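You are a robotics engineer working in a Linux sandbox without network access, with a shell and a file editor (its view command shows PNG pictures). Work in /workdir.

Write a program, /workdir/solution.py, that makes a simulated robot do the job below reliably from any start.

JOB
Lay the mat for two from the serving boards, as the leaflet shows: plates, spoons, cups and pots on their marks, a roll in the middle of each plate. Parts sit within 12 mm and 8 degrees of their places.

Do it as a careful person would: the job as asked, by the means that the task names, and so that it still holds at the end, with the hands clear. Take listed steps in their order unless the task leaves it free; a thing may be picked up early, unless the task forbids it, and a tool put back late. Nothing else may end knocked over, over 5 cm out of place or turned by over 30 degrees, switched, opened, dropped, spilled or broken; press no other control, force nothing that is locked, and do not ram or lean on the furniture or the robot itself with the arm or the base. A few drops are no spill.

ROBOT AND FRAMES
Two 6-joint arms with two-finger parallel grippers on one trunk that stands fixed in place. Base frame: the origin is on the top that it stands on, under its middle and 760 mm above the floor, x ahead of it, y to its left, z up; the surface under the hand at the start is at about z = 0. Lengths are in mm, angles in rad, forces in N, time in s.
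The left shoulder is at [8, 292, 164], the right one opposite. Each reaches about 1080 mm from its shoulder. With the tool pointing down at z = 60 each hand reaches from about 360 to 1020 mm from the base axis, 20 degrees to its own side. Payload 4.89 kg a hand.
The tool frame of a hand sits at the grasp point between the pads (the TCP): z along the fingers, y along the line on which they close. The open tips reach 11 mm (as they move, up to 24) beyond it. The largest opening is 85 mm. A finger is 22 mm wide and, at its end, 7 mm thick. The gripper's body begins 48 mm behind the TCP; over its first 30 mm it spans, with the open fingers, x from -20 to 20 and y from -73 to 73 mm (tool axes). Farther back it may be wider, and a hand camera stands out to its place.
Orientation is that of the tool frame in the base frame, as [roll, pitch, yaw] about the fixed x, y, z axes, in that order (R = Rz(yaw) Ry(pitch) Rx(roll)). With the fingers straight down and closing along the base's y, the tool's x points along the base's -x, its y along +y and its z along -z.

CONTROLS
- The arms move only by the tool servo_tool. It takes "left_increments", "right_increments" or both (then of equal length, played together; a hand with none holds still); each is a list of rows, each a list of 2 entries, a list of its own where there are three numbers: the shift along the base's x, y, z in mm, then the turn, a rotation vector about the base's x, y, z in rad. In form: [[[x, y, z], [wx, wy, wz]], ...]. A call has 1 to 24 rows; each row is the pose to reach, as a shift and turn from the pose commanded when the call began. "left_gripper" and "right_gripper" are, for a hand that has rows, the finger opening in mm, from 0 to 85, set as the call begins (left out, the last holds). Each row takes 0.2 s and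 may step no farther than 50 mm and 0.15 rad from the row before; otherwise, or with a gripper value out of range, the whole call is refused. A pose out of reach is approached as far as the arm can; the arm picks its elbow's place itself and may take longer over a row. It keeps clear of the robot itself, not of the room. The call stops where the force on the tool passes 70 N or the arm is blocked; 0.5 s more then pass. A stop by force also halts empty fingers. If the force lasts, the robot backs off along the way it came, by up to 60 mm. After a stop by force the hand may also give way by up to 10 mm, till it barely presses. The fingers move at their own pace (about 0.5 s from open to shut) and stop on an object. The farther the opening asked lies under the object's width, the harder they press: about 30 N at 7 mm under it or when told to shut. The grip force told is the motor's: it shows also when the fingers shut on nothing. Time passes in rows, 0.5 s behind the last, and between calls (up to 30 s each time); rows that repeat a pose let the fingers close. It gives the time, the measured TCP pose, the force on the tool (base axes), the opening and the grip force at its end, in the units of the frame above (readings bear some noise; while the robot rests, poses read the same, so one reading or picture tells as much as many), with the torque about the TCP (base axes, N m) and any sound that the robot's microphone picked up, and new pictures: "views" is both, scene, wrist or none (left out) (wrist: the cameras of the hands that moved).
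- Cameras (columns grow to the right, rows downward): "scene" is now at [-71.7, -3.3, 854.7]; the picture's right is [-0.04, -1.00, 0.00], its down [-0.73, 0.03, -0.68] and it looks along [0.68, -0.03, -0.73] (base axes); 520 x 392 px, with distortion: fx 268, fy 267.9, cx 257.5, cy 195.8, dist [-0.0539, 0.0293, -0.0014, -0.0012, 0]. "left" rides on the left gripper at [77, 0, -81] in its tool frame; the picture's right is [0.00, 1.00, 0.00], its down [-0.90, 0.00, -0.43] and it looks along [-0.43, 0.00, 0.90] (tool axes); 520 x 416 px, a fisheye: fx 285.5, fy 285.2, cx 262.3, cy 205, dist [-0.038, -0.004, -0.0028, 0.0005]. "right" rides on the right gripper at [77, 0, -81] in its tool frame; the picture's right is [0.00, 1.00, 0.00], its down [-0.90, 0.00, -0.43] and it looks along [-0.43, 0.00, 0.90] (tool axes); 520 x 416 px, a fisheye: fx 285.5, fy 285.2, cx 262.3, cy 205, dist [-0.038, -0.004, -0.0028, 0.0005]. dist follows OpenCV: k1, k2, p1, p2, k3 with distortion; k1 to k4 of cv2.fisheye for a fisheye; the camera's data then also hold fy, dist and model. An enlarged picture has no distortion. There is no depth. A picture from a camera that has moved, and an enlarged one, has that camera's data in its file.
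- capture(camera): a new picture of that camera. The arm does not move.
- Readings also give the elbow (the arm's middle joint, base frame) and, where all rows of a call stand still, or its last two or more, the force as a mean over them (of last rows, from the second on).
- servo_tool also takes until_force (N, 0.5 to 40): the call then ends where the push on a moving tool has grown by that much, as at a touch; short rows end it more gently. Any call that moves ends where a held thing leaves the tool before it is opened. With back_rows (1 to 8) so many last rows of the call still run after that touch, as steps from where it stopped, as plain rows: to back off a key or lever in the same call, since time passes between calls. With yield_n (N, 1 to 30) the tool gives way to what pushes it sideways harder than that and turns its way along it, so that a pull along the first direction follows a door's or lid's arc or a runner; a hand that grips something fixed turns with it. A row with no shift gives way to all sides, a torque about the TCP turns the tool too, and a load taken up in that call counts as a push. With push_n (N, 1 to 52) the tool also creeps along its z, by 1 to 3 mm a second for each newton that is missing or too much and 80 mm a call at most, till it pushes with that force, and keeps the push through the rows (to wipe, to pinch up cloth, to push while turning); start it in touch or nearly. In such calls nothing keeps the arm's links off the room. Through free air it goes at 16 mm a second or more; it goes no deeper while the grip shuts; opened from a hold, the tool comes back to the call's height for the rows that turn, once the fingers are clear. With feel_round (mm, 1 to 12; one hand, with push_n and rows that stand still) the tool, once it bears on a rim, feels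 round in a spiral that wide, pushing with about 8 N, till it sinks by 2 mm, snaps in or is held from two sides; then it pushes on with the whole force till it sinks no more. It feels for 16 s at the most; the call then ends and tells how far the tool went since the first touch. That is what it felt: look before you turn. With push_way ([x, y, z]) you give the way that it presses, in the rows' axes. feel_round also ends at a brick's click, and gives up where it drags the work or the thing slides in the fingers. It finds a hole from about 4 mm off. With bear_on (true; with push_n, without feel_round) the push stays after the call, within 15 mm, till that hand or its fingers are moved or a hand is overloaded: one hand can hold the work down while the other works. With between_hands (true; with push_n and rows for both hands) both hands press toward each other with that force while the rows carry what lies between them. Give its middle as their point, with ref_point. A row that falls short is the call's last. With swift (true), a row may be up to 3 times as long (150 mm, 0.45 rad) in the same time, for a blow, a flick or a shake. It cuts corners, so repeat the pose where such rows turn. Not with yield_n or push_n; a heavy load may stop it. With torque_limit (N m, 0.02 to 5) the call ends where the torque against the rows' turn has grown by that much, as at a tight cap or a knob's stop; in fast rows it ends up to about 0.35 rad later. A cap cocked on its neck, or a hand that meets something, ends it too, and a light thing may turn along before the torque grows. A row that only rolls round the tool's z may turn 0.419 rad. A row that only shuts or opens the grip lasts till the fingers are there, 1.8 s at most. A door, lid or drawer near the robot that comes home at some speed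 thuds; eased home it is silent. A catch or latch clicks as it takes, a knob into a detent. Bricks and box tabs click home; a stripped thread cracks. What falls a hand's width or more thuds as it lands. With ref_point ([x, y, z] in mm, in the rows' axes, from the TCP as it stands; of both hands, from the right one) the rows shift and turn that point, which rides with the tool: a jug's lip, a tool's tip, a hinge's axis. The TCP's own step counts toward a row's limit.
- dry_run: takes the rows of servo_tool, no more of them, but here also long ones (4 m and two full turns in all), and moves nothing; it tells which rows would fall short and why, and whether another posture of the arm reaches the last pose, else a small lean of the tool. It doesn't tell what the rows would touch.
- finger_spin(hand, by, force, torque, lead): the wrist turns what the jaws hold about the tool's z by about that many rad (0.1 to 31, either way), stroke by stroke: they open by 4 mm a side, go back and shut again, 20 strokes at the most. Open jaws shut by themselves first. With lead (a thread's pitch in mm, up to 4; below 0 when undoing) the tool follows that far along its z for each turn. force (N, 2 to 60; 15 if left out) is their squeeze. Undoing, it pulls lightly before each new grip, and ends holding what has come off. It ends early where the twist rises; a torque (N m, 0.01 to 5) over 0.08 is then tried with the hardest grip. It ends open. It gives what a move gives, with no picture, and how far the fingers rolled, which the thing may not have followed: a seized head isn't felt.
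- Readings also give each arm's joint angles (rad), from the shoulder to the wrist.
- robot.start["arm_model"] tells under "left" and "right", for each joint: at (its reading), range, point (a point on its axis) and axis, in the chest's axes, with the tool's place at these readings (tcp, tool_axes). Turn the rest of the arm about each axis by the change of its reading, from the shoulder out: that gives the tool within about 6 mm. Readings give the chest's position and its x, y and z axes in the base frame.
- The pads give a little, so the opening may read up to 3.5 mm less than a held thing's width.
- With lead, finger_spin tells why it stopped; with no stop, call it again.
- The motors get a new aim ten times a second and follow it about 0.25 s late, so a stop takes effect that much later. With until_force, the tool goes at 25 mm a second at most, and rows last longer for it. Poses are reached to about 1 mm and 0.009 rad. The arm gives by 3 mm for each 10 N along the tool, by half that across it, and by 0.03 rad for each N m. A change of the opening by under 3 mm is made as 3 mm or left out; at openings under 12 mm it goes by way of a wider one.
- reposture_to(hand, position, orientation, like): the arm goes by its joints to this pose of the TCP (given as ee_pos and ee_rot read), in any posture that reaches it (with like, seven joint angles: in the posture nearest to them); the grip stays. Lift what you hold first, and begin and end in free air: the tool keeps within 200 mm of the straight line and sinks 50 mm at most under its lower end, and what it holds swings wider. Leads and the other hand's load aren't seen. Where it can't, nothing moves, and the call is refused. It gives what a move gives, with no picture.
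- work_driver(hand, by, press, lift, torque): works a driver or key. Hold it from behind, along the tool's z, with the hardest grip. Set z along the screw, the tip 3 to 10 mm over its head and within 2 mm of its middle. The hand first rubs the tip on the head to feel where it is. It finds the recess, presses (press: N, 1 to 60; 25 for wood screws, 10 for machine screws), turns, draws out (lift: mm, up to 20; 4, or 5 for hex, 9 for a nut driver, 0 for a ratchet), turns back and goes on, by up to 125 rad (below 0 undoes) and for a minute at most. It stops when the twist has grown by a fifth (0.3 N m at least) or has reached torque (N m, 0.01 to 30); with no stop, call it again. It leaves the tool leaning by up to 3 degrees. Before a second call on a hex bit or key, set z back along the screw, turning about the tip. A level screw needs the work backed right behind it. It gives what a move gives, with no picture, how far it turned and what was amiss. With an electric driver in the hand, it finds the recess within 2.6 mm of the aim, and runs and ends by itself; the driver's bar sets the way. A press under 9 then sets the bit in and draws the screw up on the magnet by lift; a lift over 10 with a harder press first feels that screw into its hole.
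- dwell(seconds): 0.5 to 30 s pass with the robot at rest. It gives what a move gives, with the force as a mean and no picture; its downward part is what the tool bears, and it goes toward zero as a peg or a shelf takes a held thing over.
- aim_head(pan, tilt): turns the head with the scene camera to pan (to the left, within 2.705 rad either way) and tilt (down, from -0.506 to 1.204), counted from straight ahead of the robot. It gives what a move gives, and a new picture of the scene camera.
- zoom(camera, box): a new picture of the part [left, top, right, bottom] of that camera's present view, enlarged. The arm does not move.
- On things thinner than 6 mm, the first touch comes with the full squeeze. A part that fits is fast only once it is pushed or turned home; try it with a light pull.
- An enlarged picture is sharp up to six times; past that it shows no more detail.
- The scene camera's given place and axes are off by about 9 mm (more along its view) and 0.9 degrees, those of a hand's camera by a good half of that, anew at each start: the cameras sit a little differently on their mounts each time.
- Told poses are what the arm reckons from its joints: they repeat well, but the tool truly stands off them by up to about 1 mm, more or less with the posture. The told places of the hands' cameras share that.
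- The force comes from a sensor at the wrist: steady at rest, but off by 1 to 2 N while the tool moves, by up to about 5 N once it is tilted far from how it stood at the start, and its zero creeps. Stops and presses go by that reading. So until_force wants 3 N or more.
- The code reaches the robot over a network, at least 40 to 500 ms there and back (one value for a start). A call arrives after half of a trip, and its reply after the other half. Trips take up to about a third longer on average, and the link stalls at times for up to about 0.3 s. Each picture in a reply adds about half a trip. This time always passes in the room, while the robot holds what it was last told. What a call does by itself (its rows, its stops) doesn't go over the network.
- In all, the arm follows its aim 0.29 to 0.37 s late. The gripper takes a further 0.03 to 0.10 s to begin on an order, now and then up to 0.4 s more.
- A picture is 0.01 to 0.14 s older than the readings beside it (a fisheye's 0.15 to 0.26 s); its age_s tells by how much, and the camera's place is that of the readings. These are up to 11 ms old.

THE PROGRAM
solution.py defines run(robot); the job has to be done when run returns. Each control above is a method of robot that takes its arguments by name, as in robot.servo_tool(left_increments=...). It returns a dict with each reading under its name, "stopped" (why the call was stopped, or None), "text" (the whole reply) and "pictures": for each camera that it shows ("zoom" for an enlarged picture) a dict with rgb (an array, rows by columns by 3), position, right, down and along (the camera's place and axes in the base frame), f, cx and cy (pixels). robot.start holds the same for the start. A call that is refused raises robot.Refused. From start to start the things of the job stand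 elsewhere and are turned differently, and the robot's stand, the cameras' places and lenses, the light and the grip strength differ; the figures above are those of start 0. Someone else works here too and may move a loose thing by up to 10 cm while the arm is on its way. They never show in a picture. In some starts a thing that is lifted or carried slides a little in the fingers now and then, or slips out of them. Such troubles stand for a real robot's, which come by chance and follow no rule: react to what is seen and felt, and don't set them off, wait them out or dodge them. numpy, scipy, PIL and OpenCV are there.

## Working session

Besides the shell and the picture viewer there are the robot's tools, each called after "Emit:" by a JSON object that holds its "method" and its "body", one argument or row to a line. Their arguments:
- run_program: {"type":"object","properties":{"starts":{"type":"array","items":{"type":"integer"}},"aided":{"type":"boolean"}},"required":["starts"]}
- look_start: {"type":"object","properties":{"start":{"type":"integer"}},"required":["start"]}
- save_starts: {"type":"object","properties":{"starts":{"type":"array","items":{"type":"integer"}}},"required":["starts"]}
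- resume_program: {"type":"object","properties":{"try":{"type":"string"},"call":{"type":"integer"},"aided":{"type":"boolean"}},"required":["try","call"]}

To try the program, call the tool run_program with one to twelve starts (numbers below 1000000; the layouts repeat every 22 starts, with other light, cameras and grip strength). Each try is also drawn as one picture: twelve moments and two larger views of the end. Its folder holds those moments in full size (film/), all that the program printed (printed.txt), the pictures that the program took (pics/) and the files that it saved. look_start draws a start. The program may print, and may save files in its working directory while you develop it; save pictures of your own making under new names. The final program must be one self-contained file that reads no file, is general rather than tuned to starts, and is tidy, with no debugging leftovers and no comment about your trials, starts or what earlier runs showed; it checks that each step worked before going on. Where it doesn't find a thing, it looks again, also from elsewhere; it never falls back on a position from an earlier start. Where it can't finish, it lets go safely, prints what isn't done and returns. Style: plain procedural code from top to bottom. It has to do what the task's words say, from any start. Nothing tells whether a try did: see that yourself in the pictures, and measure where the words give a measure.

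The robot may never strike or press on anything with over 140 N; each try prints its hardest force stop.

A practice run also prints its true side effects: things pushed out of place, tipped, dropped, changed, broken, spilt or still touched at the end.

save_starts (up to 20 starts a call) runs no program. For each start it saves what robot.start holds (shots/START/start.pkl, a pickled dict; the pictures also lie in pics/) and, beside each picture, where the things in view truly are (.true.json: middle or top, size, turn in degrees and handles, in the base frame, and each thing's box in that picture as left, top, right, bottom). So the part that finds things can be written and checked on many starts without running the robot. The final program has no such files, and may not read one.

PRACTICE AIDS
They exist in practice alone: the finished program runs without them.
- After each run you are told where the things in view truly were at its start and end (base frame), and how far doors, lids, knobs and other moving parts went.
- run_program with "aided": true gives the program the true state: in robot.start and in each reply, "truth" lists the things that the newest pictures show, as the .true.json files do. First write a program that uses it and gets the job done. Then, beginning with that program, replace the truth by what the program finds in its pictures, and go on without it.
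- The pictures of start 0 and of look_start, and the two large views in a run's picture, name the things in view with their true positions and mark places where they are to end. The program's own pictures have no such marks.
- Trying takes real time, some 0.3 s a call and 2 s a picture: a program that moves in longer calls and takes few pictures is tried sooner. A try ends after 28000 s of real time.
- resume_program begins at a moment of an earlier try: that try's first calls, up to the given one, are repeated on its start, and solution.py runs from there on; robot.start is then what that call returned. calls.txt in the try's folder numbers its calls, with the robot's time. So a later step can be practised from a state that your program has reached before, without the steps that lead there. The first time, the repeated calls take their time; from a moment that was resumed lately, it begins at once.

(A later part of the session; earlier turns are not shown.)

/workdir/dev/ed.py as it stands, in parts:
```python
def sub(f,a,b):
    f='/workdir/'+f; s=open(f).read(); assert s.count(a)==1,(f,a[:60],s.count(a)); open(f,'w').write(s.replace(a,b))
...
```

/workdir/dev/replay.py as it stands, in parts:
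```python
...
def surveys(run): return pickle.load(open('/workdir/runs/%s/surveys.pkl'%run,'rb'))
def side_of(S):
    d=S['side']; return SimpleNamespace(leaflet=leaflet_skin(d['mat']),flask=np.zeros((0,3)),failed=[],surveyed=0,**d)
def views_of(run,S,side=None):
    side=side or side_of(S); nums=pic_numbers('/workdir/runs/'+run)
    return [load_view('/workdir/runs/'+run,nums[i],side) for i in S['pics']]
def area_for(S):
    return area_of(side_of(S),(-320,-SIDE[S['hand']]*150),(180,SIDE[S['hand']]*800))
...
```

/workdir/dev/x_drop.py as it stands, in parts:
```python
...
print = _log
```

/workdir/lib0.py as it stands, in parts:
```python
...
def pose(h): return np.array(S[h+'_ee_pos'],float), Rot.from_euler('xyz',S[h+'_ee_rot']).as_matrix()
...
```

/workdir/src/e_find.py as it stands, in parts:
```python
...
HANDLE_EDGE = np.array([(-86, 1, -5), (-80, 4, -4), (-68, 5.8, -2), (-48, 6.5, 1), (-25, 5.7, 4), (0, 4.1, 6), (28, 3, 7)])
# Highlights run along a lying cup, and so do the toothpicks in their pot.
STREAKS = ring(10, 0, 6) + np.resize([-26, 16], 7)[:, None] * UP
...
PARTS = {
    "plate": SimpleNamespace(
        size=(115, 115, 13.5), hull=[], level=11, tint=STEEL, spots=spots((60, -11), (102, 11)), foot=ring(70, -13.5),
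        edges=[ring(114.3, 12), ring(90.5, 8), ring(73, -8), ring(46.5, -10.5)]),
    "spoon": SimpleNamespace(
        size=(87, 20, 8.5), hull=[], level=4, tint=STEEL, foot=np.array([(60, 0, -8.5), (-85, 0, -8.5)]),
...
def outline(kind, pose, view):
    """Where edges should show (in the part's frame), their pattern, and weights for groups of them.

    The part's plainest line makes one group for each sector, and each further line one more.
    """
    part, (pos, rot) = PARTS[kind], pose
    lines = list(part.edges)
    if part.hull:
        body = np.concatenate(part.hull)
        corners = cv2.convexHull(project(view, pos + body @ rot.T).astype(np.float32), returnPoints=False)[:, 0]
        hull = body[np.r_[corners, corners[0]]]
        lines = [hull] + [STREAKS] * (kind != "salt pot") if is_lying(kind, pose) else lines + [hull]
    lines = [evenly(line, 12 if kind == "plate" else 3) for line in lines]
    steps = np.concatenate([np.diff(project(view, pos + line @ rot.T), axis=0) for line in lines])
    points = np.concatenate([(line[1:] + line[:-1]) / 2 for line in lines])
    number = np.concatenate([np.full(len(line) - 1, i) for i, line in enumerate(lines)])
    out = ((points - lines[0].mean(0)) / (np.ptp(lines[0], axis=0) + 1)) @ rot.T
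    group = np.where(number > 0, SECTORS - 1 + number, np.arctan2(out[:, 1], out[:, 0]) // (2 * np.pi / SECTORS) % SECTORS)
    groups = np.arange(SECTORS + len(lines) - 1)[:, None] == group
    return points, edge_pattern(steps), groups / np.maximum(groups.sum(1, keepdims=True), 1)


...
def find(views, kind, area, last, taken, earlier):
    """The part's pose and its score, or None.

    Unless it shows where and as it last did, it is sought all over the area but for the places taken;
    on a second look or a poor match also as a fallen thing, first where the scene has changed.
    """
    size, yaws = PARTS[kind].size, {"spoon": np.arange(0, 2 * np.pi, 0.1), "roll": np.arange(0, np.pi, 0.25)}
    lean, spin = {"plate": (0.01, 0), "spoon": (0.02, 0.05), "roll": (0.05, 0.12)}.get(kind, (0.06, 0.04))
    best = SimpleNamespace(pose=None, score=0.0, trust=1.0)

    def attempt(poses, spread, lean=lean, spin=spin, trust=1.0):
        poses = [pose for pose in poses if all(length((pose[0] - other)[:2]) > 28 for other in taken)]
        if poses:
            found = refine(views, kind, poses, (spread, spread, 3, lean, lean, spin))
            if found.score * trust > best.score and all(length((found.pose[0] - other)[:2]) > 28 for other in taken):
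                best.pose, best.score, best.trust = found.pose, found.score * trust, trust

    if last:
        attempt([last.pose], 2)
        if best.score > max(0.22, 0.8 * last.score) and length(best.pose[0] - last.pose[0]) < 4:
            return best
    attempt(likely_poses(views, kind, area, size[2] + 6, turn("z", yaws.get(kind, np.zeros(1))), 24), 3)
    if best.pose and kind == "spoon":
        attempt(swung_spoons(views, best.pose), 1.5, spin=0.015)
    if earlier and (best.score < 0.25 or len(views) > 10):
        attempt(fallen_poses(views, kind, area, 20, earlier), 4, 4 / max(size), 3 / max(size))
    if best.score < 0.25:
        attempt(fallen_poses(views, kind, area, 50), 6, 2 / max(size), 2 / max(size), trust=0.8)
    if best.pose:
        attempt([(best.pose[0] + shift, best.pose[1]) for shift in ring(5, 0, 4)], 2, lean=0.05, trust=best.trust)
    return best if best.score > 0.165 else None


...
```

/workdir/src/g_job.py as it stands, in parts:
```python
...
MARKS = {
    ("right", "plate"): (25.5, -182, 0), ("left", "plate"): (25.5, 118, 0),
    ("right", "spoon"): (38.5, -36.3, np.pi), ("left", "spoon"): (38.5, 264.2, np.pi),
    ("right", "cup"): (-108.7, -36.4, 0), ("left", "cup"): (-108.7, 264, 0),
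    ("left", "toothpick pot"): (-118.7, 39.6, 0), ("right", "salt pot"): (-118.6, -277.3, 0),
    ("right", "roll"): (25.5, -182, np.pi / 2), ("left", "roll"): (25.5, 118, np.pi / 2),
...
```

```bash
cd /workdir; cat src/g_job.py; cat dev/log.py dev/x_drop.py dev/x_all.py dev/sum.sh dev/t_miss.py dev/t_drop.py
```

```text
# ---------------------------------------------------------------- the marks

# The parts in the leaflet's order, each with the hand that serves it and its mark on the mat (x, y, yaw).
MARKS = {
    ("right", "plate"): (25.5, -182, 0), ("left", "plate"): (25.5, 118, 0),
    ("right", "spoon"): (38.5, -36.3, np.pi), ("left", "spoon"): (38.5, 264.2, np.pi),
    ("right", "cup"): (-108.7, -36.4, 0), ("left", "cup"): (-108.7, 264, 0),
    ("left", "toothpick pot"): (-118.7, 39.6, 0), ("right", "salt pot"): (-118.6, -277.3, 0),
    ("right", "roll"): (25.5, -182, np.pi / 2), ("left", "roll"): (25.5, 118, np.pi / 2),
}


def mark_pose(job, key):
    """Where a part belongs. A roll goes between its mark and the middle of the plate that stands there."""
    hand, kind = key
    mat, (x, y, yaw) = job.sides[hand].mat, MARKS[key]
    pos = from_frame(mat, [x, y, PARTS[kind].size[2]])
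    if kind == "roll":
        pos[2] += 2
        if on_mark(job, (hand, "plate")):
            pos[:2] = (pos[:2] + job.parts[hand, "plate"][0][:2]) / 2
    return pos, turn("z", mat[3] + yaw)


def on_mark(job, key):
    """Whether a part was seen in its place. The bar is strict until it has been met or tried for a few times."""
    if key not in job.parts:
        return False
    (pos, rot), (wanted, wanted_rot) = job.parts[key], mark_pose(job, key)
    strict = job.tries[key] < 3 and key not in job.laid
    shift, twist = (6.0, 0.07) if strict else (9.0, 0.11)
    turned = abs(wrap(yaw_of(rot[:, 0]) - yaw_of(wanted_rot[:, 0]), np.pi if key[1] == "roll" and not strict else 2 * np.pi))
    return bool(length((pos - wanted)[:2]) < shift and abs(pos[2] - wanted[2]) < 9 and rot[2, 2] > np.cos(0.15)
                and (turned < twist or key[1] not in ("spoon", "roll")))


# ---------------------------------------------------------------- looking

# Where the hand stands for a survey of its side: from the mat's middle x and y outward, height, and yaw.
STATIONS = [(-70, 250, 330, 0), (-60, 40, 330, 0), (40, 130, 290, -1.4), (70, 400, 290, -1.4),
            (50, 620, 290, -1.4), (-60, 620, 330, 0), (-70, 470, 330, 0)]
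CALIBRATION_STATION = (-20, 260, 300, 1.4)


def station_pose(job, hand, station):
    x, y, z, yaw = station
    pos, rot = from_frame(job.sides[hand].mat, [x, SIDE[hand] * y, z]), turn("z", SIDE[hand] * yaw) @ DOWN
    inward = unit((SHOULDER * [1, SIDE[hand], 1] - pos) * [1, 1, 0])
    while arm_joints(hand, pos[None], rot[None])[0, 2] < 0.35:
        pos = pos + 5 * inward
    return pos, rot


def tour(job, hand, stations):
    views = []
    for station in stations:
        travel(job, hand, station_pose(job, hand, station), 85)
        views.append(take_view(job, hand))
    return views


def calibrate(job, hand):
    """Find the mat, and from its print the camera's true place on the hand and its white balance."""
    side = job.sides[hand]
    for x, y in ((600, 160), (660, 320), (560, 60)):
        follow(job, hand, by_joints(hand, hand_pose(job, hand), (np.array([x, SIDE[hand] * y, 380.0]), DOWN)), opening=85)
        side.mat = spot_sheet([take_view(job, hand, wide=True)], MAT_RED, MAT_HALF, MAT_TOP, TABLE_AREA)
        if side.mat is None:
            continue
        side.leaflet = leaflet_skin(side.mat)
        views = tour(job, hand, STATIONS + [CALIBRATION_STATION])
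        side.mat, correction, share = fit_print(views, side.mat, side.correction)
        if share > 0.45:
            break
    else:
        raise Trouble(f"the {hand} hand's camera does not find the mat")
    grid = from_frame(side.mat, level_grid((-120, -280), (120, 280), 8, 0))
    tints = [sample(view.tint, project(view, grid))[sample(view.free, project(view, grid)) > 0.9] for view in views]
    side.correction, side.leaflet = correction, leaflet_skin(side.mat)
    side.white = (np.median(np.concatenate(tints), 0) - MAT_RED).astype(np.float32)
    for view in views:
        view.tint -= side.white
    locate(job, hand, views)


def area_of(side, *corners):
    """The bounds in the base frame of a rectangle that is given from the mat's middle."""
    corners = from_frame(side.mat, [(x, y, 0) for x, y in corners])
    return corners.min(0)[:2], corners.max(0)[:2]


def locate(job, hand, views):
    """Bring what is known of the hand's side up to date."""
    side = job.sides[hand]
    mat, _, share = fit_print(views, side.mat)
    if share < 0.3:
        rough = spot_sheet(views, MAT_RED, MAT_HALF, MAT_TOP, TABLE_AREA)
        mat, _, share = (mat, None, 0) if rough is None else fit_print(views, rough)
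    if share > 0.3 and length((mat - side.mat) * [1, 1, 0, 250]) > 4:
        side.mat = mat
    area = area_of(side, (-320, -SIDE[hand] * 150), (180, SIDE[hand] * 800))
    side.board = spot_sheet(views, WOOD, BOARD_HALF, BOARD_TOP, area)
    for key in [key for key in MARKS if key[0] == hand]:
        job.parts.pop(key, None)
        taken = [pose[0] for (_, kind), pose in job.parts.items() if kind == key[1] or PARTS[kind].hull and PARTS[key[1]].hull]
        found = job.sightings[key] = find(views, key[1], area, job.sightings.get(key), taken, side.earlier)
        if found:
            job.parts[key] = straightened(side, views, key[1], found.pose)
    flask = spot_sheet(views, FLASK_ORANGE, np.full(2, 31), 6, area_of(side, (-300, SIDE[hand] * 560), (0, SIDE[hand] * 830)))
    if flask is not None and all(length((flask[:3] - pose[0])[:2]) > 45 for pose in job.parts.values()):
        side.flask = flask[:3] * [1, 1, 0] + lofted([ring(*size) for size in FLASK_PROFILE], 6)
    if all(key in job.parts for key in MARKS if key[0] == hand):
        side.earlier = views[:len(STATIONS)]
    job.laid = {key for key in MARKS if on_mark(job, key)}
    side.surveyed = job.moves


def survey(job, hand, twice=False):
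    """Look the hand's side over; look again from other places if asked to, or if a part is missing."""
    views = []
    for number, shift in enumerate(((0, 0, 0, 0), (40, -90, 20, 0.6), (-40, 70, 30, -0.5))):
        views += tour(job, hand, np.add(STATIONS, shift))
        if number >= twice:
            locate(job, hand, views)
            if all(key in job.parts or job.tries[key] >= MOST_TRIES for key in MARKS if key[0] == hand):
                return


def still_there(job, key):
    """A last look from close by. A doubt does not count if a survey has already settled it."""
    pose = job.parts[key]
    found = refine([take_view(job, key[0], wide=True)], key[1], [pose], (3, 3, 0.1, 0, 0, 0.03))
    settled = length(job.doubted.pop(key, np.inf) - pose[0]) < 4
    if settled or found.score > 0.1 and length(found.pose[0] - pose[0]) < 10:
        return True
    job.doubted[key] = pose[0]
    return False


# ---------------------------------------------------------------- handling

MOST_TRIES = 7
GENTLE = 3.5


def rim_arc(tool):
    """The tool's path up from a pinched rim while the plate tips about the far side of its foot."""
    span, drop = 176.0, 24.5
    tilt = np.linspace(0, np.arcsin(-tool[1][2, 2]) - 0.15, 8)[:, None]
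    ahead = span * (1 - np.cos(tilt)) + drop * np.sin(tilt)
    high = span * np.sin(tilt) - drop * (1 - np.cos(tilt))
    return tool[0] + ahead * unit(tool[1][:, 2] * [1, 1, 0]) + high * UP, np.tile(tool[1], (8, 1, 1))


def backwards(path):
    return path[0][::-1], path[1][::-1]


def squeeze_part(job, key, fingers):
    """Close the fingers, on a roll in two gentle steps. Tells whether they hold the part."""
    hand, kind = key
    for opening in (fingers.loose, fingers.squeeze) if kind == "roll" else (fingers.squeeze,):
        set_fingers(job, hand, opening)
    return holds(job, hand) and job.readings[hand + "_width"] < fingers.width + 10


def reach_for(job, key, tool, opening):
    """Bring the open fingers around a part, looking at it once more on the way."""
    hand, kind = key
    hover, entry = approach(kind, tool)
    travel(job, hand, hover, opening)
    near = raised(entry, 10 if kind == "plate" else 45)
    if creep(job, hand, chain(near), GENTLE) < 4 and not still_there(job, key):
        trouble = f"the {kind} is not where it was seen"
    elif length(hand_pose(job, hand)[0] - near[0]) > 4 or creep(job, hand, chain(entry, tool), GENTLE, 4) > 5:
        trouble = f"the fingers met something on their way to the {kind}"
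        job.sides[hand].failed.append(tool)
    else:
        return
    way_back = [entry] if hand_pose(job, hand)[0][2] < entry[0][2] else []
    follow(job, hand, straight(hand_pose(job, hand), *way_back, hover), 15)
    raise Trouble(trouble)


def set_down(job, key, tool):
    """Lower the held part until it stands, feeling twice if need be. Gives how far it stopped short."""
    hand, kind = key
    if kind == "plate":
        path, force = backwards(rim_arc(tool)), 20
    else:
        path, force = chain(raised(tool, -0.5 if kind == "roll" else -5)), GENTLE
    for _ in range(2):
        below = path[0][:, 2] < hand_pose(job, hand)[0][2]
        short = creep(job, hand, (path[0][below], path[1][below]), force) if below.any() else 0
        if short < 10:
            break
    return short


def tip_over(job, key, pose):
    """Draw a part that has been set down on its edge toward its underside, so that it pivots in the fingers."""
    pos, rot = hand_pose(job, key[0])
    creep(job, key[0], chain((pos - 3 * UP, rot), (pos - 3 * UP - 20 * unit(pose[1][:, 2] * [1, 1, 0]), rot)), 8, 3)


def let_go(job, key, opening):
    """Open the fingers and draw the hand up and away."""
    hand, kind = key
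    set_fingers(job, hand, opening)
    hover, entry = approach(kind, hand_pose(job, hand))
    follow(job, hand, straight(hand_pose(job, hand), entry, hover), 15)


def carry_out(job, plan):
    """Pick a part up and set it down. Whatever happens, the hand ends empty and above the table."""
    key = hand, kind = plan.key
    take, fingers = compose(plan.start, plan.grip), plan.grip.fingers
    reach_for(job, key, take, fingers.wide)
    leave = compose(plan.goal, (plan.start[1].T @ (hand_pose(job, hand)[0] - plan.start[0]), plan.grip.rot))
    job.sightings[key] = SimpleNamespace(pose=plan.goal, score=np.inf)
    try:
        if not squeeze_part(job, key, fingers):
            job.sides[hand].failed.append(take)
            raise Trouble(f"the fingers missed the {kind}")
        pos, rot = hand_pose(job, hand)
        lift_off = (rim_arc(take), 14) if kind == "plate" else ((pos + way_out(job, key) + 10 * UP, rot), 2)
        for path, step in (lift_off, (next(zip(*plan.path)), 14), (plan.path, 24)):
            follow(job, hand, path, step)
            if not holds(job, hand):
                raise Trouble(f"the {kind} slipped out")
        if set_down(job, key, leave) > 45 and holds(job, hand):
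            follow(job, hand, backwards(plan.path), 14)
            set_down(job, key, take)
            raise Trouble(f"something is in the way of the {kind}")
        if kind == "roll" and 0 < plan.goal[1][2, 2] < 0.9:
            tip_over(job, key, plan.goal)
    except (Trouble, job.robot.Refused):
        pose = hand_pose(job, hand)
        if holds(job, hand) and pose[0][2] > take[0][2] + 10:
            set_down(job, key, raised(pose, min(take[0][2], leave[0][2]) - pose[0][2]))
        raise
    finally:
        let_go(job, key, fingers.loose)


def serve(job, key):
    """One move toward getting a part onto its mark, and a survey to see what came of it."""
    hand = key[0]
    job.tries[key] += 1
    try:
        plan = next_move(job, key) if key in job.parts else None
        if plan is None:
            job.tries[key] += 1
            raise Trouble(f"the {hand} {key[1]} is " + ("out of reach" if key in job.parts else "not to be seen"))
        hand = plan.key[0]
        job.moves += 1
        carry_out(job, plan)
    except Trouble as trouble:
        print(f"{trouble}; looking again")
        survey(job, hand, twice=True)
    else:
        survey(job, hand)


def lay_the_mat(job):
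    for hand in SIDE:
        calibrate(job, hand)
    while True:
        waiting = [key for key in MARKS if not on_mark(job, key) and job.tries[key] < MOST_TRIES
                   and (key[1] != "roll" or on_mark(job, (key[0], "plate")))]
        stale = [hand for hand in SIDE if job.sides[hand].surveyed < job.moves]
        if waiting:
            serve(job, waiting[0])
        elif stale:
            survey(job, stale[0])
        else:
            return


def run(robot):
    job = SimpleNamespace(robot=robot, readings=dict(robot.start), parts={}, laid=set(), sightings={}, doubted={}, tries=dict.fromkeys(MARKS, 0), moves=0)
    job.sides = {hand: SimpleNamespace(correction=np.zeros(6), white=np.zeros(2, np.float32), mat=None, board=None,
                                       leaflet=np.zeros((0, 3)), flask=np.zeros((0, 3)), failed=[], earlier=[], surveyed=-1) for hand in SIDE}
    try:
        for hand in SIDE:
            pose = hand_pose(job, hand)
            follow(job, hand, straight(pose, raised(pose, 380 - pose[0][2])))
        lay_the_mat(job)
    except (Trouble, robot.Refused) as trouble:
        print(f"stopped: {trouble}")
    missing = [f"{kind} ({hand})" for hand, kind in MARKS if not on_mark(job, (hand, kind))]
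    print("not done: " + ", ".join(missing) if missing else "the mat is laid")


# ---- development logging
import pickle as _pk, time as _time
np.set_printoptions(precision=1, suppress=True, linewidth=200)
_LOG = open("log.txt", "w")
_TRUTH = {}
_KIND = {'dinner plate': 'plate', 'table spoon': 'spoon', 'steel cup': 'cup', 'salt pot': 'salt pot', 'toothpick pot': 'toothpick pot', 'bread roll': 'roll'}
_N = [0]
_SEEN = []
def _log(*a):
    _LOG.write(" ".join(["[%d]" % _N[0]] + [str(x) for x in a]) + "\n"); _LOG.flush()
class _Robot:
    def __init__(self, r):
        self.r = r; self.start = r.start; self.Refused = r.Refused
    def __getattr__(self, name):
        f = getattr(self.r, name)
        def g(**k):
            _N[0] += 1
            out = f(**k)
            if out.get("truth"):
                _SEEN.extend(out["truth"])
            if name == "servo_tool":
                h = "left" if "left_increments" in k else "right"
                if out["stopped"] or "until_force" in k or (h + "_gripper" in k and len(k[h + "_increments"]) == 4) or "sound" in out["text"].lower() or np.linalg.norm(out[h + "_force"]) > 4:
                    _log("    servo", h[0], len(k[h + "_increments"]), "uf", k.get("until_force"), "pos", np.array(out[h + "_ee_pos"]), "F", np.array(out[h + "_force"]), "w", out[h + "_width"], "ff", out[h + "_finger_force"], "|", (out["stopped"] or "")[:70], [l for l in out["text"].splitlines() if "sound" in l.lower()])
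            return out
        return g
_locate, _carry_out, _run, _set_fingers, _fit_print, _refine, _find, _holds = locate, carry_out, run, set_fingers, fit_print, refine, find, holds
_LAST = [None]
def refine(*a):
    r = _refine(*a); _LAST[0] = r if _LAST[0] is None or r.score > _LAST[0].score else _LAST[0]
    return r
_SC = {}
def find(views, kind, *a):
    _LAST[0] = None
    r = _find(views, kind, *a); _SC[kind] = r.score if r else _LAST[0] and _LAST[0].score
    return r
def fit_print(*a):
    r = _fit_print(*a); _log("  print", r[0] * [1, 1, 1, 1000], r[1], "%.2f" % r[2]); return r
def locate(job, hand, views):
    t0 = _time.process_time()
    _locate(job, hand, views)
    side = job.sides[hand]; _T = list({(t["name"], tuple(t["centre"])): t for t in _SEEN}.values())
    _log("  locate", hand, "%.1fs" % (_time.process_time() - t0), "clock", job.readings["clock"], "board", side.board, "flask", len(side.flask))
    for key in MARKS:
        if key[0] != hand: continue
        if key not in job.parts:
            _log("     MISSING", key, _SC.get(key[1])); continue
        p, r = job.parts[key]
        T = [t for t in _SEEN if _KIND.get(t["name"]) == key[1] and t["centre"][0] > 450]
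        T = [t for t in T if np.hypot(*(np.array(t["centre"]) - p)[:2]) < 60]
        e = ""
        if T:
            t = T[-1]; e = "err %s yaw %.1f tilt %d" % (p - t["centre"], wrap(np.degrees(yaw_of(r[:, 0])) - t["yaw"], 360) if key[1] in ("spoon", "roll") else 0, t["tilt"])
        _log("     %-13s" % key[1], p, "yaw %.1f tilt %.0f sc %.2f" % (np.degrees(yaw_of(r[:, 0])), np.degrees(np.arccos(min(r[2, 2], 1))), _SC[key[1]] or 0), "ON" if on_mark(job, key) else "  ", e)
    _SEEN.clear()
    _SURVEYS.append(dict(hand=hand, pics=[v.number for v in views], side=dict(mat=side.mat, correction=side.correction, white=side.white, board=side.board), parts=dict(job.parts), truth=_T))
    _pk.dump(_SURVEYS, open("surveys.pkl", "wb"))
def carry_out(job, plan):
    t = compose(plan.start, plan.grip); u = compose(plan.goal, plan.grip)
    _log("MOVE", plan.key, "cost %.0f" % plan.cost, plan.start[0], "->", plan.goal[0], "tool", t[0], (t[1][:, 2] * 10), u[0], u[1][:, 2] * 10, "lift %.0f" % (plan.path[0][0, 2] - t[0][2]))
    try:
        _carry_out(job, plan)
    except Trouble as e:
        _log("TROUBLE", e); raise
_SURVEYS = []
_P = [0]
_take_view = take_view
def take_view(*a, **k):
    v = _take_view(*a, **k); _P[0] += 1; v.number = _P[0]; return v
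_still = still_there
def still_there(job, key):
    _LAST[0] = None
    r = _still(job, key); _log("    close look", r, _LAST[0].pose[0] - job.parts[key][0], "%.2f" % _LAST[0].score); return r
def holds(job, h):
    r = _holds(job, h)
    if not r: _log("    holds", r, job.readings[h + "_width"], job.readings[h + "_finger_force"], np.array(job.readings[h + "_force"]), np.array(job.readings[h + "_wrist_torque"]) * 100)
    return r
def run(robot):
    _run(_Robot(robot))


# ---- development: let parts fall on purpose, to collect the states they end in
_follow = follow
_DROP = SimpleNamespace(plan=None, rng=None)
def follow(job, hand, path, step=40.0, opening=None):
    if _DROP.plan is None or path is not _DROP.plan.path:
        return _follow(job, hand, path, step, opening)
    kind = _DROP.plan.key[1]; _DROP.plan = None; rng = _DROP.rng
    n = int(len(path[0]) * rng.uniform(0.2, 0.9)) + 1
    _follow(job, hand, (path[0][:n], path[1][:n]), step)
    pos, rot = hand_pose(job, hand)
    tip = 0 if kind == "plate" else rng.uniform(0, 0.3)
    _follow(job, hand, chain((pos + [0, 0, rng.uniform(0, 15)], Rotation.from_rotvec(heading(np.array(rng.uniform(0, 7))) * tip).as_matrix() @ rot)), step)
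    _log("DROP", hand, kind, pos, "tip %.2f" % tip)
    set_fingers(job, hand, FINGERS[kind][0])
    raise Trouble(f"the {kind} was dropped")
_carry_out2 = carry_out
def carry_out(job, plan):
    _DROP.plan = plan if want_drop(job, plan) else None
    _carry_out2(job, plan)
_run2 = run
def run(robot):
    _DROP.rng = np.random.default_rng(int(robot.start["pictures"]["scene"]["rgb"].astype(int).sum()) + SEED)
    _run2(robot)
print = _log
SEED = 2
_DONE = set()
def want_drop(job, plan):
    if plan.key[1] == "plate" or plan.key in _DONE:
        return False
    _DONE.add(plan.key)
    return True
#!/bin/bash
for d in /workdir/runs/$1_*; do echo "== $d"; grep -E "MOVE|DROP|looking again|MISSING|is laid|not done|stopped:" $d/log.txt | sed -E "s/ tool .*//; s/; looking again//; s/\('(r|l)[a-z]*', '([a-z ]*)'\)/\1 \2/; s/\.[0-9]* / /g; s/\.[0-9]*\]/]/g; s/ +/ /g" | grep -v "was dropped" | cut -c1-${2:-90}; done
# t_miss.py RUN survey earlier kind x y z
exec(open('/workdir/dev/replay.py').read())
run=sys.argv[1]; SS=surveys(run); S=SS[int(sys.argv[2])]; E=SS[int(sys.argv[3])]; kind=sys.argv[4]; p=np.array(sys.argv[5:8],float)
side=side_of(S); views=views_of(run,S,side); earlier=views_of(run,E,side)[:7]; area=area_for(S)
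f=refine(views,kind,[(p,turn('z',y)@LYING) for y in np.arange(0,6.28,0.2)],(2,2,2,.05,.05,.05)); print('true',f.score,f.pose[0],f.pose[1][:,2]*10)
g=level_grid(*area,2,30); c=change_map(views,earlier,g); i=np.unravel_index(length(g-p).argmin(),c.shape); print('change',c[i],c.max())
cv2.imwrite('/workdir/v/chg.png',cv2.resize((c[::-1,::-1]*255).astype(np.uint8),None,fx=2,fy=2))
for e in (earlier,()):
    P=fallen_poses(views,kind,area,20 if e else 50,e); print(len(P),[(i,q[0].astype(int).tolist(),int(np.degrees(yaw_of(q[1][:,2])))) for i,q in enumerate(P) if length(q[0]-p)<25][:14])
    size=PARTS[kind].size; r=refine(views,kind,P,(4,4,3,4/max(size),4/max(size),3/max(size))); print(r.score,r.pose[0],r.pose[1][:,2]*10)
print(sorted({tuple(q[0].astype(int).tolist()) for q in fallen_poses(views,kind,area,20,earlier)[::6]}))
# find the dropped parts offline and compare with the truth:  t_drop.py [kinds,...] [runs glob]
import sys,os
exec(open('/workdir/dev/replay.py').read())
from multiprocessing import Pool
cv2.setNumThreads(1)
def cases(pattern):
    out=[]
    for d in sorted(sum((glob.glob('/workdir/runs/'+p) for p in pattern.split(',')),[])):
        run=os.path.basename(d); SS=surveys(run)
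        for i,S in enumerate(SS):
            if S.get('final'): out.append((run,i))
    return out
def truths(run,i):
    SS=surveys(run); T={}
    for S in [s for s in SS if s.get('final')]:
        for t in S['truth']:
            if t['name'] in KIND and t['centre'][0]>350 and abs(t['centre'][1]-S['side']['mat'][1])<800:
                T[(t['name'],tuple(np.round(np.array(t['centre'])/8)))]=t
    res={}
    for kind in PARTS:
        L=sorted([t for t in T.values() if KIND[t['name']]==kind],key=lambda t:t['centre'][1])
        if L: res[kind]=L[0] if SS[i]['hand']=='right' else L[-1]
    return res
def work(a):
    run,i,kinds,n=a; S=surveys(run)[i]; S['pics']=S['pics'][:n]; side=side_of(S); views=views_of(run,S,side); T=truths(run,i); out=[]
    E=dict(surveys(run)[S['hand']=='left']); E['pics']=E['pics'][1:8]; earlier=views_of(run,E,side)
    for hand,kind in MARKS:
        if hand!=S['hand'] or kind not in kinds or kind not in T: continue
        t=T[kind]; t0=time.process_time()
        old=E['parts'].get((hand,kind),(np.zeros(3),))[0]
        globals()['change_map']=lambda v,e,g: np.float32(0.03+0.9*((length((g-t['centre'])[...,:2])<(90 if kind=='spoon' else 48))|(length((g-old)[...,:2])<55)))
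        best=[0,None]; r0=refine
        def rf(*a):
            r=r0(*a)
            if r.score>best[0]: best[:]=r.score,r.pose
            return r
        globals()['refine']=rf
        taken=[np.array(x['centre']) for x in S['truth'] if x['name'] in KIND and length(np.array(x['centre'])-t['centre'])>12 and (KIND[x['name']]==kind or PARTS[kind].hull and PARTS[KIND[x['name']]].hull)]
        f=find(views,kind,area_for(S),None,taken,earlier)
        globals()['refine']=r0
        pose=straightened(side,views,kind,f.pose) if f else best[1]
        e=pose[0]-t['centre']; tilt=np.degrees(np.arccos(np.clip(pose[1][2,2],-1,1)))
        bad=not f or length(e)>5 or abs(tilt-t['tilt'])>12
        out.append(('%-3s %s %d %-5s %-8s true %s tilt %3d | %s sc %.2f err %s tilt %.0f  %.0fs'%('BAD' if bad else '',run[9:],i,hand,kind[:8],np.array(t['centre'],int),t['tilt'],'ok  ' if f else 'NONE',f.score if f else best[0],e,tilt,time.process_time()-t0),(run,i,kind,pose if f else None)))
    return out
if __name__=='__main__':
    kinds=sys.argv[1].split(',') if len(sys.argv)>1 else ['spoon','cup','salt pot','toothpick pot','roll']
    jobs=[(r,i,kinds,int(os.environ.get('N',14))) for r,i in cases(sys.argv[2] if len(sys.argv)>2 else '047_*,048_*')]
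    with Pool(2) as p: res=sum(p.map(work,jobs,1),[])
    for line,_ in sorted(res,key=lambda r:r[1][2]):
        if line.startswith('BAD') or not os.environ.get('Q'): print(line)
    print(sum(l.startswith('BAD') for l,_ in res),'bad of',len(res))
    old=pickle.load(open('/workdir/dev/found.pkl','rb')) if os.path.exists('/workdir/dev/found.pkl') else {}
    old.update({r[:3]:r[3] for _,r in res}); pickle.dump(old,open('/workdir/dev/found.pkl','wb'))
```

```bash
cd /workdir; cat dev/ed.py; cat dev/replay.py; python - <<'E'
import re
p='src/e_find.py'; s=open(p).read()
s=s.replace('lines = [hull] + [STREAKS] * (kind != "salt pot") if','lines = [hull] + [STREAKS] * (kind == "cup") if')
s=s.replace("# Highlights run along a lying cup, and so do the toothpicks in their pot.","# Highlights run along a lying cup.")
open(p,'w').write(s)
E
python dev/mk.py; OMP_NUM_THREADS=1 timeout 550 python dev/t_drop.py "cup,toothpick pot,salt pot"
```

```text
def sub(f,a,b):
    f='/workdir/'+f; s=open(f).read(); assert s.count(a)==1,(f,a[:60],s.count(a)); open(f,'w').write(s.replace(a,b))
def between(f,a,b,new):
    f='/workdir/'+f; s=open(f).read(); assert s.count(a)==1,(f,a,s.count(a)); i=s.index(a); j=s.index(b,i+1) if b else len(s); open(f,'w').write(s[:i]+new+s[j:])
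# offline access to the surveys of a logged run
import sys,glob,pickle,time,resource
sys.path.insert(0,'/workdir/dev')
from mk import build
exec(build())
exec(open('/workdir/dev/runviews.py').read())
np.set_printoptions(precision=1,suppress=True,linewidth=200)
KIND = {'dinner plate': 'plate', 'table spoon': 'spoon', 'steel cup': 'cup', 'salt pot': 'salt pot', 'toothpick pot': 'toothpick pot', 'bread roll': 'roll'}
def surveys(run): return pickle.load(open('/workdir/runs/%s/surveys.pkl'%run,'rb'))
def side_of(S):
    d=S['side']; return SimpleNamespace(leaflet=leaflet_skin(d['mat']),flask=np.zeros((0,3)),failed=[],surveyed=0,**d)
def views_of(run,S,side=None):
    side=side or side_of(S); nums=pic_numbers('/workdir/runs/'+run)
    return [load_view('/workdir/runs/'+run,nums[i],side) for i in S['pics']]
def area_for(S):
    return area_of(side_of(S),(-320,-SIDE[S['hand']]*150),(180,SIDE[S['hand']]*800))
def rss(): return resource.getrusage(resource.RUSAGE_SELF).ru_maxrss//1024
    6 2 right cup      true [652  32  29] tilt  86 | ok   sc 0.34 err [-0.1  1.4  1.9] tilt 90  9s
    6 3 left  cup      true [756 300  32] tilt  86 | ok   sc 0.21 err [ 0.   1.7 -0.1] tilt 90  18s
    10 3 right cup      true [ 857 -289   66] tilt   7 | ok   sc 0.26 err [ 1.3 -2.2 -0.4] tilt 8  11s
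    10 4 left  cup      true [608 263  30] tilt  94 | ok   sc 0.22 err [-0.6 -1.5  0.7] tilt 90  14s
    11 2 right cup      true [ 756 -361   31] tilt  85 | ok   sc 0.27 err [0.1 2.9 0.2] tilt 90  11s
    11 3 left  cup      true [780 128  40] tilt  58 | ok   sc 0.18 err [ 1.6 -0.2  0.6] tilt 58  16s
    12 5 right cup      true [ 645 -116   29] tilt  86 | ok   sc 0.25 err [-1.1  0.5 -1. ] tilt 90  9s
    12 6 left  cup      true [919 162  28] tilt  91 | ok   sc 0.20 err [ 0.5  0.3 -0.5] tilt 90  16s
    13 3 right cup      true [ 750 -259   40] tilt  66 | ok   sc 0.17 err [-1.8 -0.3 -0.1] tilt 67  17s
    13 4 left  cup      true [817 272  43] tilt  11 | ok   sc 0.24 err [-0.5 -1.7  1.2] tilt 7  16s
    14 3 right cup      true [ 800 -202   31] tilt  86 | ok   sc 0.33 err [ 0.9 -1.1  0.9] tilt 90  10s
    14 4 left  cup      true [629 233  29] tilt  86 | ok   sc 0.21 err [-0.1  0.1 -0.7] tilt 90  16s
    7 2 right cup      true [ 765 -166   41] tilt  61 | ok   sc 0.20 err [-0.5 -0.6 -0.4] tilt 60  15s
    7 3 left  cup      true [596 198  27] tilt  90 | ok   sc 0.26 err [-2.9 -0.2  0.4] tilt 90  9s
    8 2 right cup      true [ 793 -288   31] tilt  85 | ok   sc 0.26 err [-2.1  1.1 -0. ] tilt 90  11s
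    8 3 left  cup      true [865 157  29] tilt  85 | ok   sc 0.20 err [-0.5  1.   0.3] tilt 90  15s
    9 2 right cup      true [ 802 -179   31] tilt  86 | ok   sc 0.22 err [-0.6 -0.4 -0.6] tilt 90  15s
    9 3 left  cup      true [562 248  25] tilt  85 | ok   sc 0.30 err [ 0.1 -0.1  0.9] tilt 90  6s
    6 2 right salt pot true [ 639 -374   26] tilt  90 | ok   sc 0.50 err [-0.1  0.4  1.1] tilt 90  7s
    10 3 right salt pot true [ 669 -304   22] tilt  90 | ok   sc 0.45 err [ 1.8 -3.   1.1] tilt 90  6s
    11 2 right salt pot true [ 775 -473   26] tilt  90 | ok   sc 0.22 err [-1.1  2.1  2.1] tilt 90  10s
    12 5 right salt pot true [ 830 -422   26] tilt  90 | ok   sc 0.41 err [-1.5 -3.3 -1.1] tilt 90  6s
    13 3 right salt pot true [ 556 -289   18] tilt  90 | ok   sc 0.42 err [-1.2 -0.5  0.4] tilt 90  5s
    14 3 right salt pot true [ 844 -565   26] tilt  90 | ok   sc 0.51 err [-0.4 -1.2  0.4] tilt 90  6s
    7 2 right salt pot true [ 660 -397   26] tilt  90 | ok   sc 0.40 err [ 0.7 -1.6  0.9] tilt 90  7s
    8 2 right salt pot true [ 758 -517   45] tilt   0 | ok   sc 0.28 err [-1.6 -0.6 -0. ] tilt 0  7s
    9 2 right salt pot true [ 721 -477   26] tilt  90 | ok   sc 0.22 err [-1.   0.4  1.3] tilt 90  9s
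BAD 6 3 left  toothpic true [387 226  18] tilt  90 | NONE sc 0.03 err [495.8 316.5  -1.9] tilt 89  9s
    10 4 left  toothpic true [680 183  22] tilt  90 | ok   sc 0.42 err [ 0.5 -1.1 -0.1] tilt 90  6s
    11 3 left  toothpic true [712 183  26] tilt  90 | ok   sc 0.27 err [0.5 1.6 0.3] tilt 90  7s
    12 6 left  toothpic true [813 225  22] tilt  90 | ok   sc 0.34 err [-1.6 -0.4 -0.2] tilt 90  7s
    13 4 left  toothpic true [634  98  39] tilt  57 | ok   sc 0.33 err [ 0.4  0.6 -0.3] tilt 56  5s
    14 4 left  toothpic true [679 278  20] tilt  90 | ok   sc 0.28 err [ 0.3 -0.3 -0.7] tilt 90  6s
    7 3 left  toothpic true [863 401  26] tilt  90 | ok   sc 0.17 err [-2.1 -0.6 -0.3] tilt 90  9s
    8 3 left  toothpic true [737 164  27] tilt  88 | ok   sc 0.32 err [-0.7  0.8  0.3] tilt 90  6s
    9 3 left  toothpic true [804 114  24] tilt  90 | ok   sc 0.17 err [-1.7  1.2  1.6] tilt 90  8s
1 bad of 36
```

```bash
cd /workdir; OMP_NUM_THREADS=1 timeout 300 python dev/t_miss.py 054_start8 11 8 cup 709 189 32; grep -n -E "locate left|MISSING|  cup " runs/054_start8/log.txt | sed -n 1,80p | cut -c1-170 | tail -50
```

```text
true 0.1494531094309766 [709.  191.6  31.7] [-3.4  9.4  0.6]
change 0.7528826 0.944589
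120 [(18, [711, 182, 32], 114), (19, [711, 182, 43], 114), (20, [711, 182, 43], 114), (21, [711, 182, 32], -65), (22, [711, 182, 43], -65), (23, [711, 182, 43], -65), (30, [711, 182, 32], 105), (31, [711, 182, 43], 105), (32, [711, 182, 43], 105), (33, [711, 182, 32], -74), (34, [711, 182, 43], -74), (35, [711, 182, 43], -74), (42, [709, 196, 32], 114), (43, [709, 196, 43], 114)]
0.15170006769659017 [709.2 191.4  31. ] [-3.4  9.3  1.3]
100 []
0.11729982168154933 [715.7 -75.4  30.4] [ 6.4 -7.6 -0.6]
[(653, -169, 32), (657, -165, 32), (681, 174, 32), (709, 196, 32), (711, 182, 32), (715, 184, 32), (743, 172, 32), (743, 176, 32), (885, 208, 32), (885, 210, 32), (899, 226, 32), (901, 162, 32), (901, 222, 32), (905, 252, 32), (907, 160, 32), (909, 162, 32), (909, 220, 32), (909, 254, 32), (913, 220, 32)]
29:[64]      cup           [ 850.8 -479.8   43.5] yaw 1.9 tilt 0 sc 0.42    err [-2.2 -1.8 -0.5] yaw 0.0 tilt 0
44:[92]   locate left 3.1s clock 219.9 board [739.9 330.4   8.    0. ] flask 1980
47:[92]      cup           [891.  201.8  43.2] yaw -1.3 tilt 0 sc 0.34    err [-2.   0.8 -0.8] yaw 0.0 tilt 0
65:[138]      cup           [ 850.9 -479.6   43.4] yaw -2.1 tilt 0 sc 0.38    err [-2.1 -1.6 -0.6] yaw 0.0 tilt 0
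79:[163]      cup           [ 851.  -479.8   43.2] yaw -0.8 tilt 0 sc 0.40    err [-2.  -1.8 -0.8] yaw 0.0 tilt 0
93:[188]      cup           [ 850.9 -479.8   43.4] yaw -4.5 tilt 0 sc 0.40    err [-2.1 -1.8 -0.6] yaw 0.0 tilt 0
108:[234]   locate left 16.7s clock 504.9 board [739.9 330.4   8.    0. ] flask 1980
111:[234]      cup           [891.  201.7  43. ] yaw -4.6 tilt 0 sc 0.37    err [-2.   0.7 -1. ] yaw 0.0 tilt 0
122:[259]   locate left 4.7s clock 571.0 board [739.9 330.4   8.    0. ] flask 1980
125:[259]      cup           [891.1 201.7  43.2] yaw -4.2 tilt 0 sc 0.34    err [-1.9  0.7 -0.8] yaw 0.0 tilt 0
137:[291]      cup           [ 769.5 -504.    42.2] yaw -0.8 tilt 0 sc 0.38    err [-2.5 -1.  -1.8] yaw 0.0 tilt 0
151:[318]      cup           [ 648.7 -177.2   35.1] yaw 165.1 tilt 0 sc 0.44 ON err [-3.3 -1.2 -4.9] yaw 0.0 tilt 0
166:[366]   locate left 27.3s clock 782.8 board [739.9 330.4   8.    0. ] flask 1980
169:[366]      MISSING ('left', 'cup') 0.15813757572843684
173:[380]   locate left 16.3s clock 831.8 board [739.9 330.4   8.    0. ] flask 1980
176:[380]      MISSING ('left', 'cup') 0.14374479970171705
181:[408]   locate left 11.5s clock 890.5 board [739.9 330.4   8.    0. ] flask 1980
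184:[408]      MISSING ('left', 'cup') 0.14104870508913425
188:[422]   locate left 15.3s clock 923.8 board [739.9 330.4   8.    0. ] flask 1980
191:[422]      MISSING ('left', 'cup') 0.14431568143459073
196:[450]   locate left 10.9s clock 981.3 board [739.9 330.4   8.    0. ] flask 1980
199:[450]      MISSING ('left', 'cup') 0.1347531832785109
203:[464]   locate left 16.1s clock 1013.9 board [739.9 330.4   8.    0. ] flask 1980
206:[464]      MISSING ('left', 'cup') 0.1429422533553775
211:[492]   locate left 11.4s clock 1072.3 board [739.9 330.4   8.    0. ] flask 1980
214:[492]      MISSING ('left', 'cup') 0.16079890484046064
229:[538]   locate left 18.7s clock 1163.4 board [739.9 330.4   8.    0. ] flask 1980
232:[538]      MISSING ('left', 'cup') 0.14486529574420165
243:[563]   locate left 7.9s clock 1245.7 board [739.9 330.4   8.    0. ] flask 1980
246:[563]      cup           [545.1 339.7  42.4] yaw -5.2 tilt 7 sc 0.17    
264:[609]      cup           [ 649.9 -176.3   36.8] yaw 165.1 tilt 0 sc 0.47 ON err [-2.1 -0.3 -3.2] yaw 0.0 tilt 0
278:[635]      cup           [ 649.5 -175.2   35.4] yaw 167.4 tilt 0 sc 0.43 ON err [-2.5  0.8 -4.6] yaw 0.0 tilt 0
297:[682]      cup           [ 649.9 -176.3   36.5] yaw 167.9 tilt 0 sc 0.48 ON err [-2.1 -0.3 -3.5] yaw 0.0 tilt 0
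312:[708]      cup           [ 650.2 -175.8   35.7] yaw 168.2 tilt 0 sc 0.44 ON err [-1.8  0.2 -4.3] yaw 0.0 tilt 0
329:[756]   locate left 16.1s clock 1619.2 board [739.9 330.4   8.    0. ] flask 1980
332:[756]      MISSING ('left', 'cup') 0.15035596879533175
344:[782]   locate left 8.2s clock 1698.8 board [739.9 330.4   8.    0. ] flask 1980
347:[782]      cup           [544.4 385.1  37.6] yaw 3.9 tilt 6 sc 0.17    
359:[808]   locate left 8.8s clock 1770.2 board [739.9 330.4   8.    0. ] flask 1980
362:[808]      MISSING ('left', 'cup') 0.20101440636169285
371:[840]   locate left 16.7s clock 1831.7 board [739.9 330.4   8.    0. ] flask 1980
374:[840]      MISSING ('left', 'cup') 0.162623942992185
386:[866]   locate left 9.0s clock 1902.4 board [739.9 330.4   8.    0. ] flask 1980
389:[866]      cup           [545.  341.1  43.2] yaw -1.1 tilt 7 sc 0.17    
401:[892]   locate left 7.2s clock 1978.9 board [739.9 330.4   8.    0. ] flask 1980
404:[892]      MISSING ('left', 'cup') 0.1981074124211936
420:[943]   locate left 26.0s clock 2068.0 board [739.9 330.4   8.    0. ] flask 1980
423:[943]      MISSING ('left', 'cup') 0.1651627738960215
425:[943]      MISSING ('left', 'roll') 0.044899844555930275
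430:[957]      cup           [ 650.  -175.8   35.6] yaw 168.9 tilt 0 sc 0.44 ON err [-2.   0.2 -4.4] yaw 0.0 tilt 0
```

```bash
cd /workdir; python - <<'E'
exec(open('dev/ed.py').read())
sub('src/e_find.py','''        attempt([last.pose], 2)
''','''        attempt([last.pose], 2, trust=max(last.trust, 1))
''')
sub('src/e_find.py','''4, 4 / max(size), 3 / max(size))
''','''4, 4 / max(size), 3 / max(size), trust=1.25)
''')
sub('src/e_find.py','''    on a second look or a poor match also as a fallen thing, first where the scene has changed.
''','''    on a second look or a poor match also as a fallen thing, which is trusted more where the scene has changed.
''')
sub('src/g_job.py','SimpleNamespace(pose=plan.goal, score=np.inf)','SimpleNamespace(pose=plan.goal, score=np.inf, trust=1)')
E
cat > dev/t_seq.py <<'E'
# replay find() over the surveys of logged runs with the true change maps:  t_seq.py RUN kind [first last]
exec(open('/workdir/dev/replay.py').read())
from multiprocessing import Pool
cv2.setNumThreads(1)
run=sys.argv[1]; SS=surveys(run); hand=sys.argv[2]; kind=sys.argv[3]
def work(i):
    S=SS[i]; side=side_of(S); views=views_of(run,S,side)
    full=[j for j in range(i) if SS[j]['hand']==hand and all(k in SS[j]['parts'] for k in MARKS if k[0]==hand)]
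    E=SS[full[-1] if len(sys.argv)<7 else int(sys.argv[6])]; earlier=views_of(run,E,side)[:7]
    if E is SS[0] or E is SS[1]: earlier=views_of(run,E,side)[1:8]
    taken=[pose[0] for k,pose in S['parts'].items() if k!=(hand,kind) and (k[1]==kind or PARTS[k[1]].hull and PARTS[kind].hull)]
    f=find(views,kind,area_for(S),None,taken,earlier)
    return i,len(views),f and (round(f.score,2),f.trust,f.pose[0],int(np.degrees(np.arccos(min(1,f.pose[1][2,2])))))
with Pool(2) as p:
    for r in p.map(work,[i for i in range(int(sys.argv[4]),int(sys.argv[5])) if SS[i]['hand']==hand],1): print(r)
E
OMP_NUM_THREADS=1 timeout 500 python dev/t_seq.py 054_start8 left cup 11 22 8
```

```text
(11, 14, (np.float64(0.19), 1.25, array([709.1, 191.5,  31.5]), 84))
(12, 21, (np.float64(0.18), 1.25, array([709. , 191.9,  31.7]), 87))
(13, 14, (np.float64(0.2), 1.25, array([709.1, 191.7,  31.8]), 83))
(14, 21, (np.float64(0.18), 1.25, array([709., 192.,  32.]), 84))
(15, 14, (np.float64(0.2), 1.25, array([709.2, 191.9,  31.9]), 85))
(16, 21, (np.float64(0.18), 1.25, array([709. , 192. ,  31.9]), 85))
(17, 14, (np.float64(0.2), 1.25, array([709.1, 191.9,  32. ]), 83))
(18, 14, (np.float64(0.19), 1.25, array([709.1, 191.7,  31.6]), 85))
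(19, 7, (np.float64(0.18), 1.25, array([709. , 191.8,  32.1]), 83))
```

```bash
cd /workdir; awk 'length>120{print FILENAME":"FNR": "length": "$0}' src/*.py; python -m pyflakes --version 2>/dev/null; python -m flake8 --version 2>/dev/null
```

```text
src/a_base.py:177: 122:         pieces.append((start[0] + share * (end[0] - start[0]), Rotation.from_rotvec(share * spin).as_matrix() @ start[1]))
src/c_mat.py:23: 127:         points.append(side * (MAT_HALF[axis] - 2.5) * out + np.linspace(-0.93, 0.93, 48)[:, None] * along * MAT_HALF[1 - axis])
src/c_mat.py:72: 125:                                              points[rows] + np.cross(UP, across[rows]))) - pixels[rows, pixels.shape[1] // 2]
src/e_find.py:29: 123: HANDLE_EDGE = np.array([(-86, 1, -5), (-80, 4, -4), (-68, 5.8, -2), (-48, 6.5, 1), (-25, 5.7, 4), (0, 4.1, 6), (28, 3, 7)])
src/e_find.py:46: 126:         size=(27.5, 27.5, 36), hull=[ring(27.3, 35.5), ring(23.5, -34)], level=35, tint=STEEL, spots=spots((7, 29), (16, 29)),
src/e_find.py:88: 123:     group = np.where(number > 0, SECTORS - 1 + number, np.arctan2(out[:, 1], out[:, 0]) // (2 * np.pi / SECTORS) % SECTORS)
src/e_find.py:149: 128:             this.pose = this.pose[0] + best[:, :3].mean(0), Rotation.from_rotvec(best[:, 3:].mean(0)).as_matrix() @ this.pose[1]
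src/e_find.py:167: 123:         found = np.dstack([edge_field(sample(view.logs, pixels), 0.025), tint_match(sample(view.tint, pixels), part.tint)])
src/f_plan.py:353: 121:     """The next move on the way to getting a part onto its mark, or None. What is laid is moved only as a last resort."""
src/g_job.py:34: 125:     turned = abs(wrap(yaw_of(rot[:, 0]) - yaw_of(wanted_rot[:, 0]), np.pi if key[1] == "roll" and not strict else 2 * np.pi))
src/g_job.py:68: 122:         follow(job, hand, by_joints(hand, hand_pose(job, hand), (np.array([x, SIDE[hand] * y, 380.0]), DOWN)), opening=85)
src/g_job.py:107: 127:         taken = [pose[0] for (_, kind), pose in job.parts.items() if kind == key[1] or PARTS[kind].hull and PARTS[key[1]].hull]
src/g_job.py:111: 126:     flask = spot_sheet(views, FLASK_ORANGE, np.full(2, 31), 6, area_of(side, (-300, SIDE[hand] * 560), (0, SIDE[hand] * 830)))
src/g_job.py:283: 154:     job = SimpleNamespace(robot=robot, readings=dict(robot.start), parts={}, laid=set(), sightings={}, doubted={}, tries=dict.fromkeys(MARKS, 0), moves=0)
src/g_job.py:285: 142:                                        leaflet=np.zeros((0, 3)), flask=np.zeros((0, 3)), failed=[], earlier=[], surveyed=-1) for hand in SIDE}
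```

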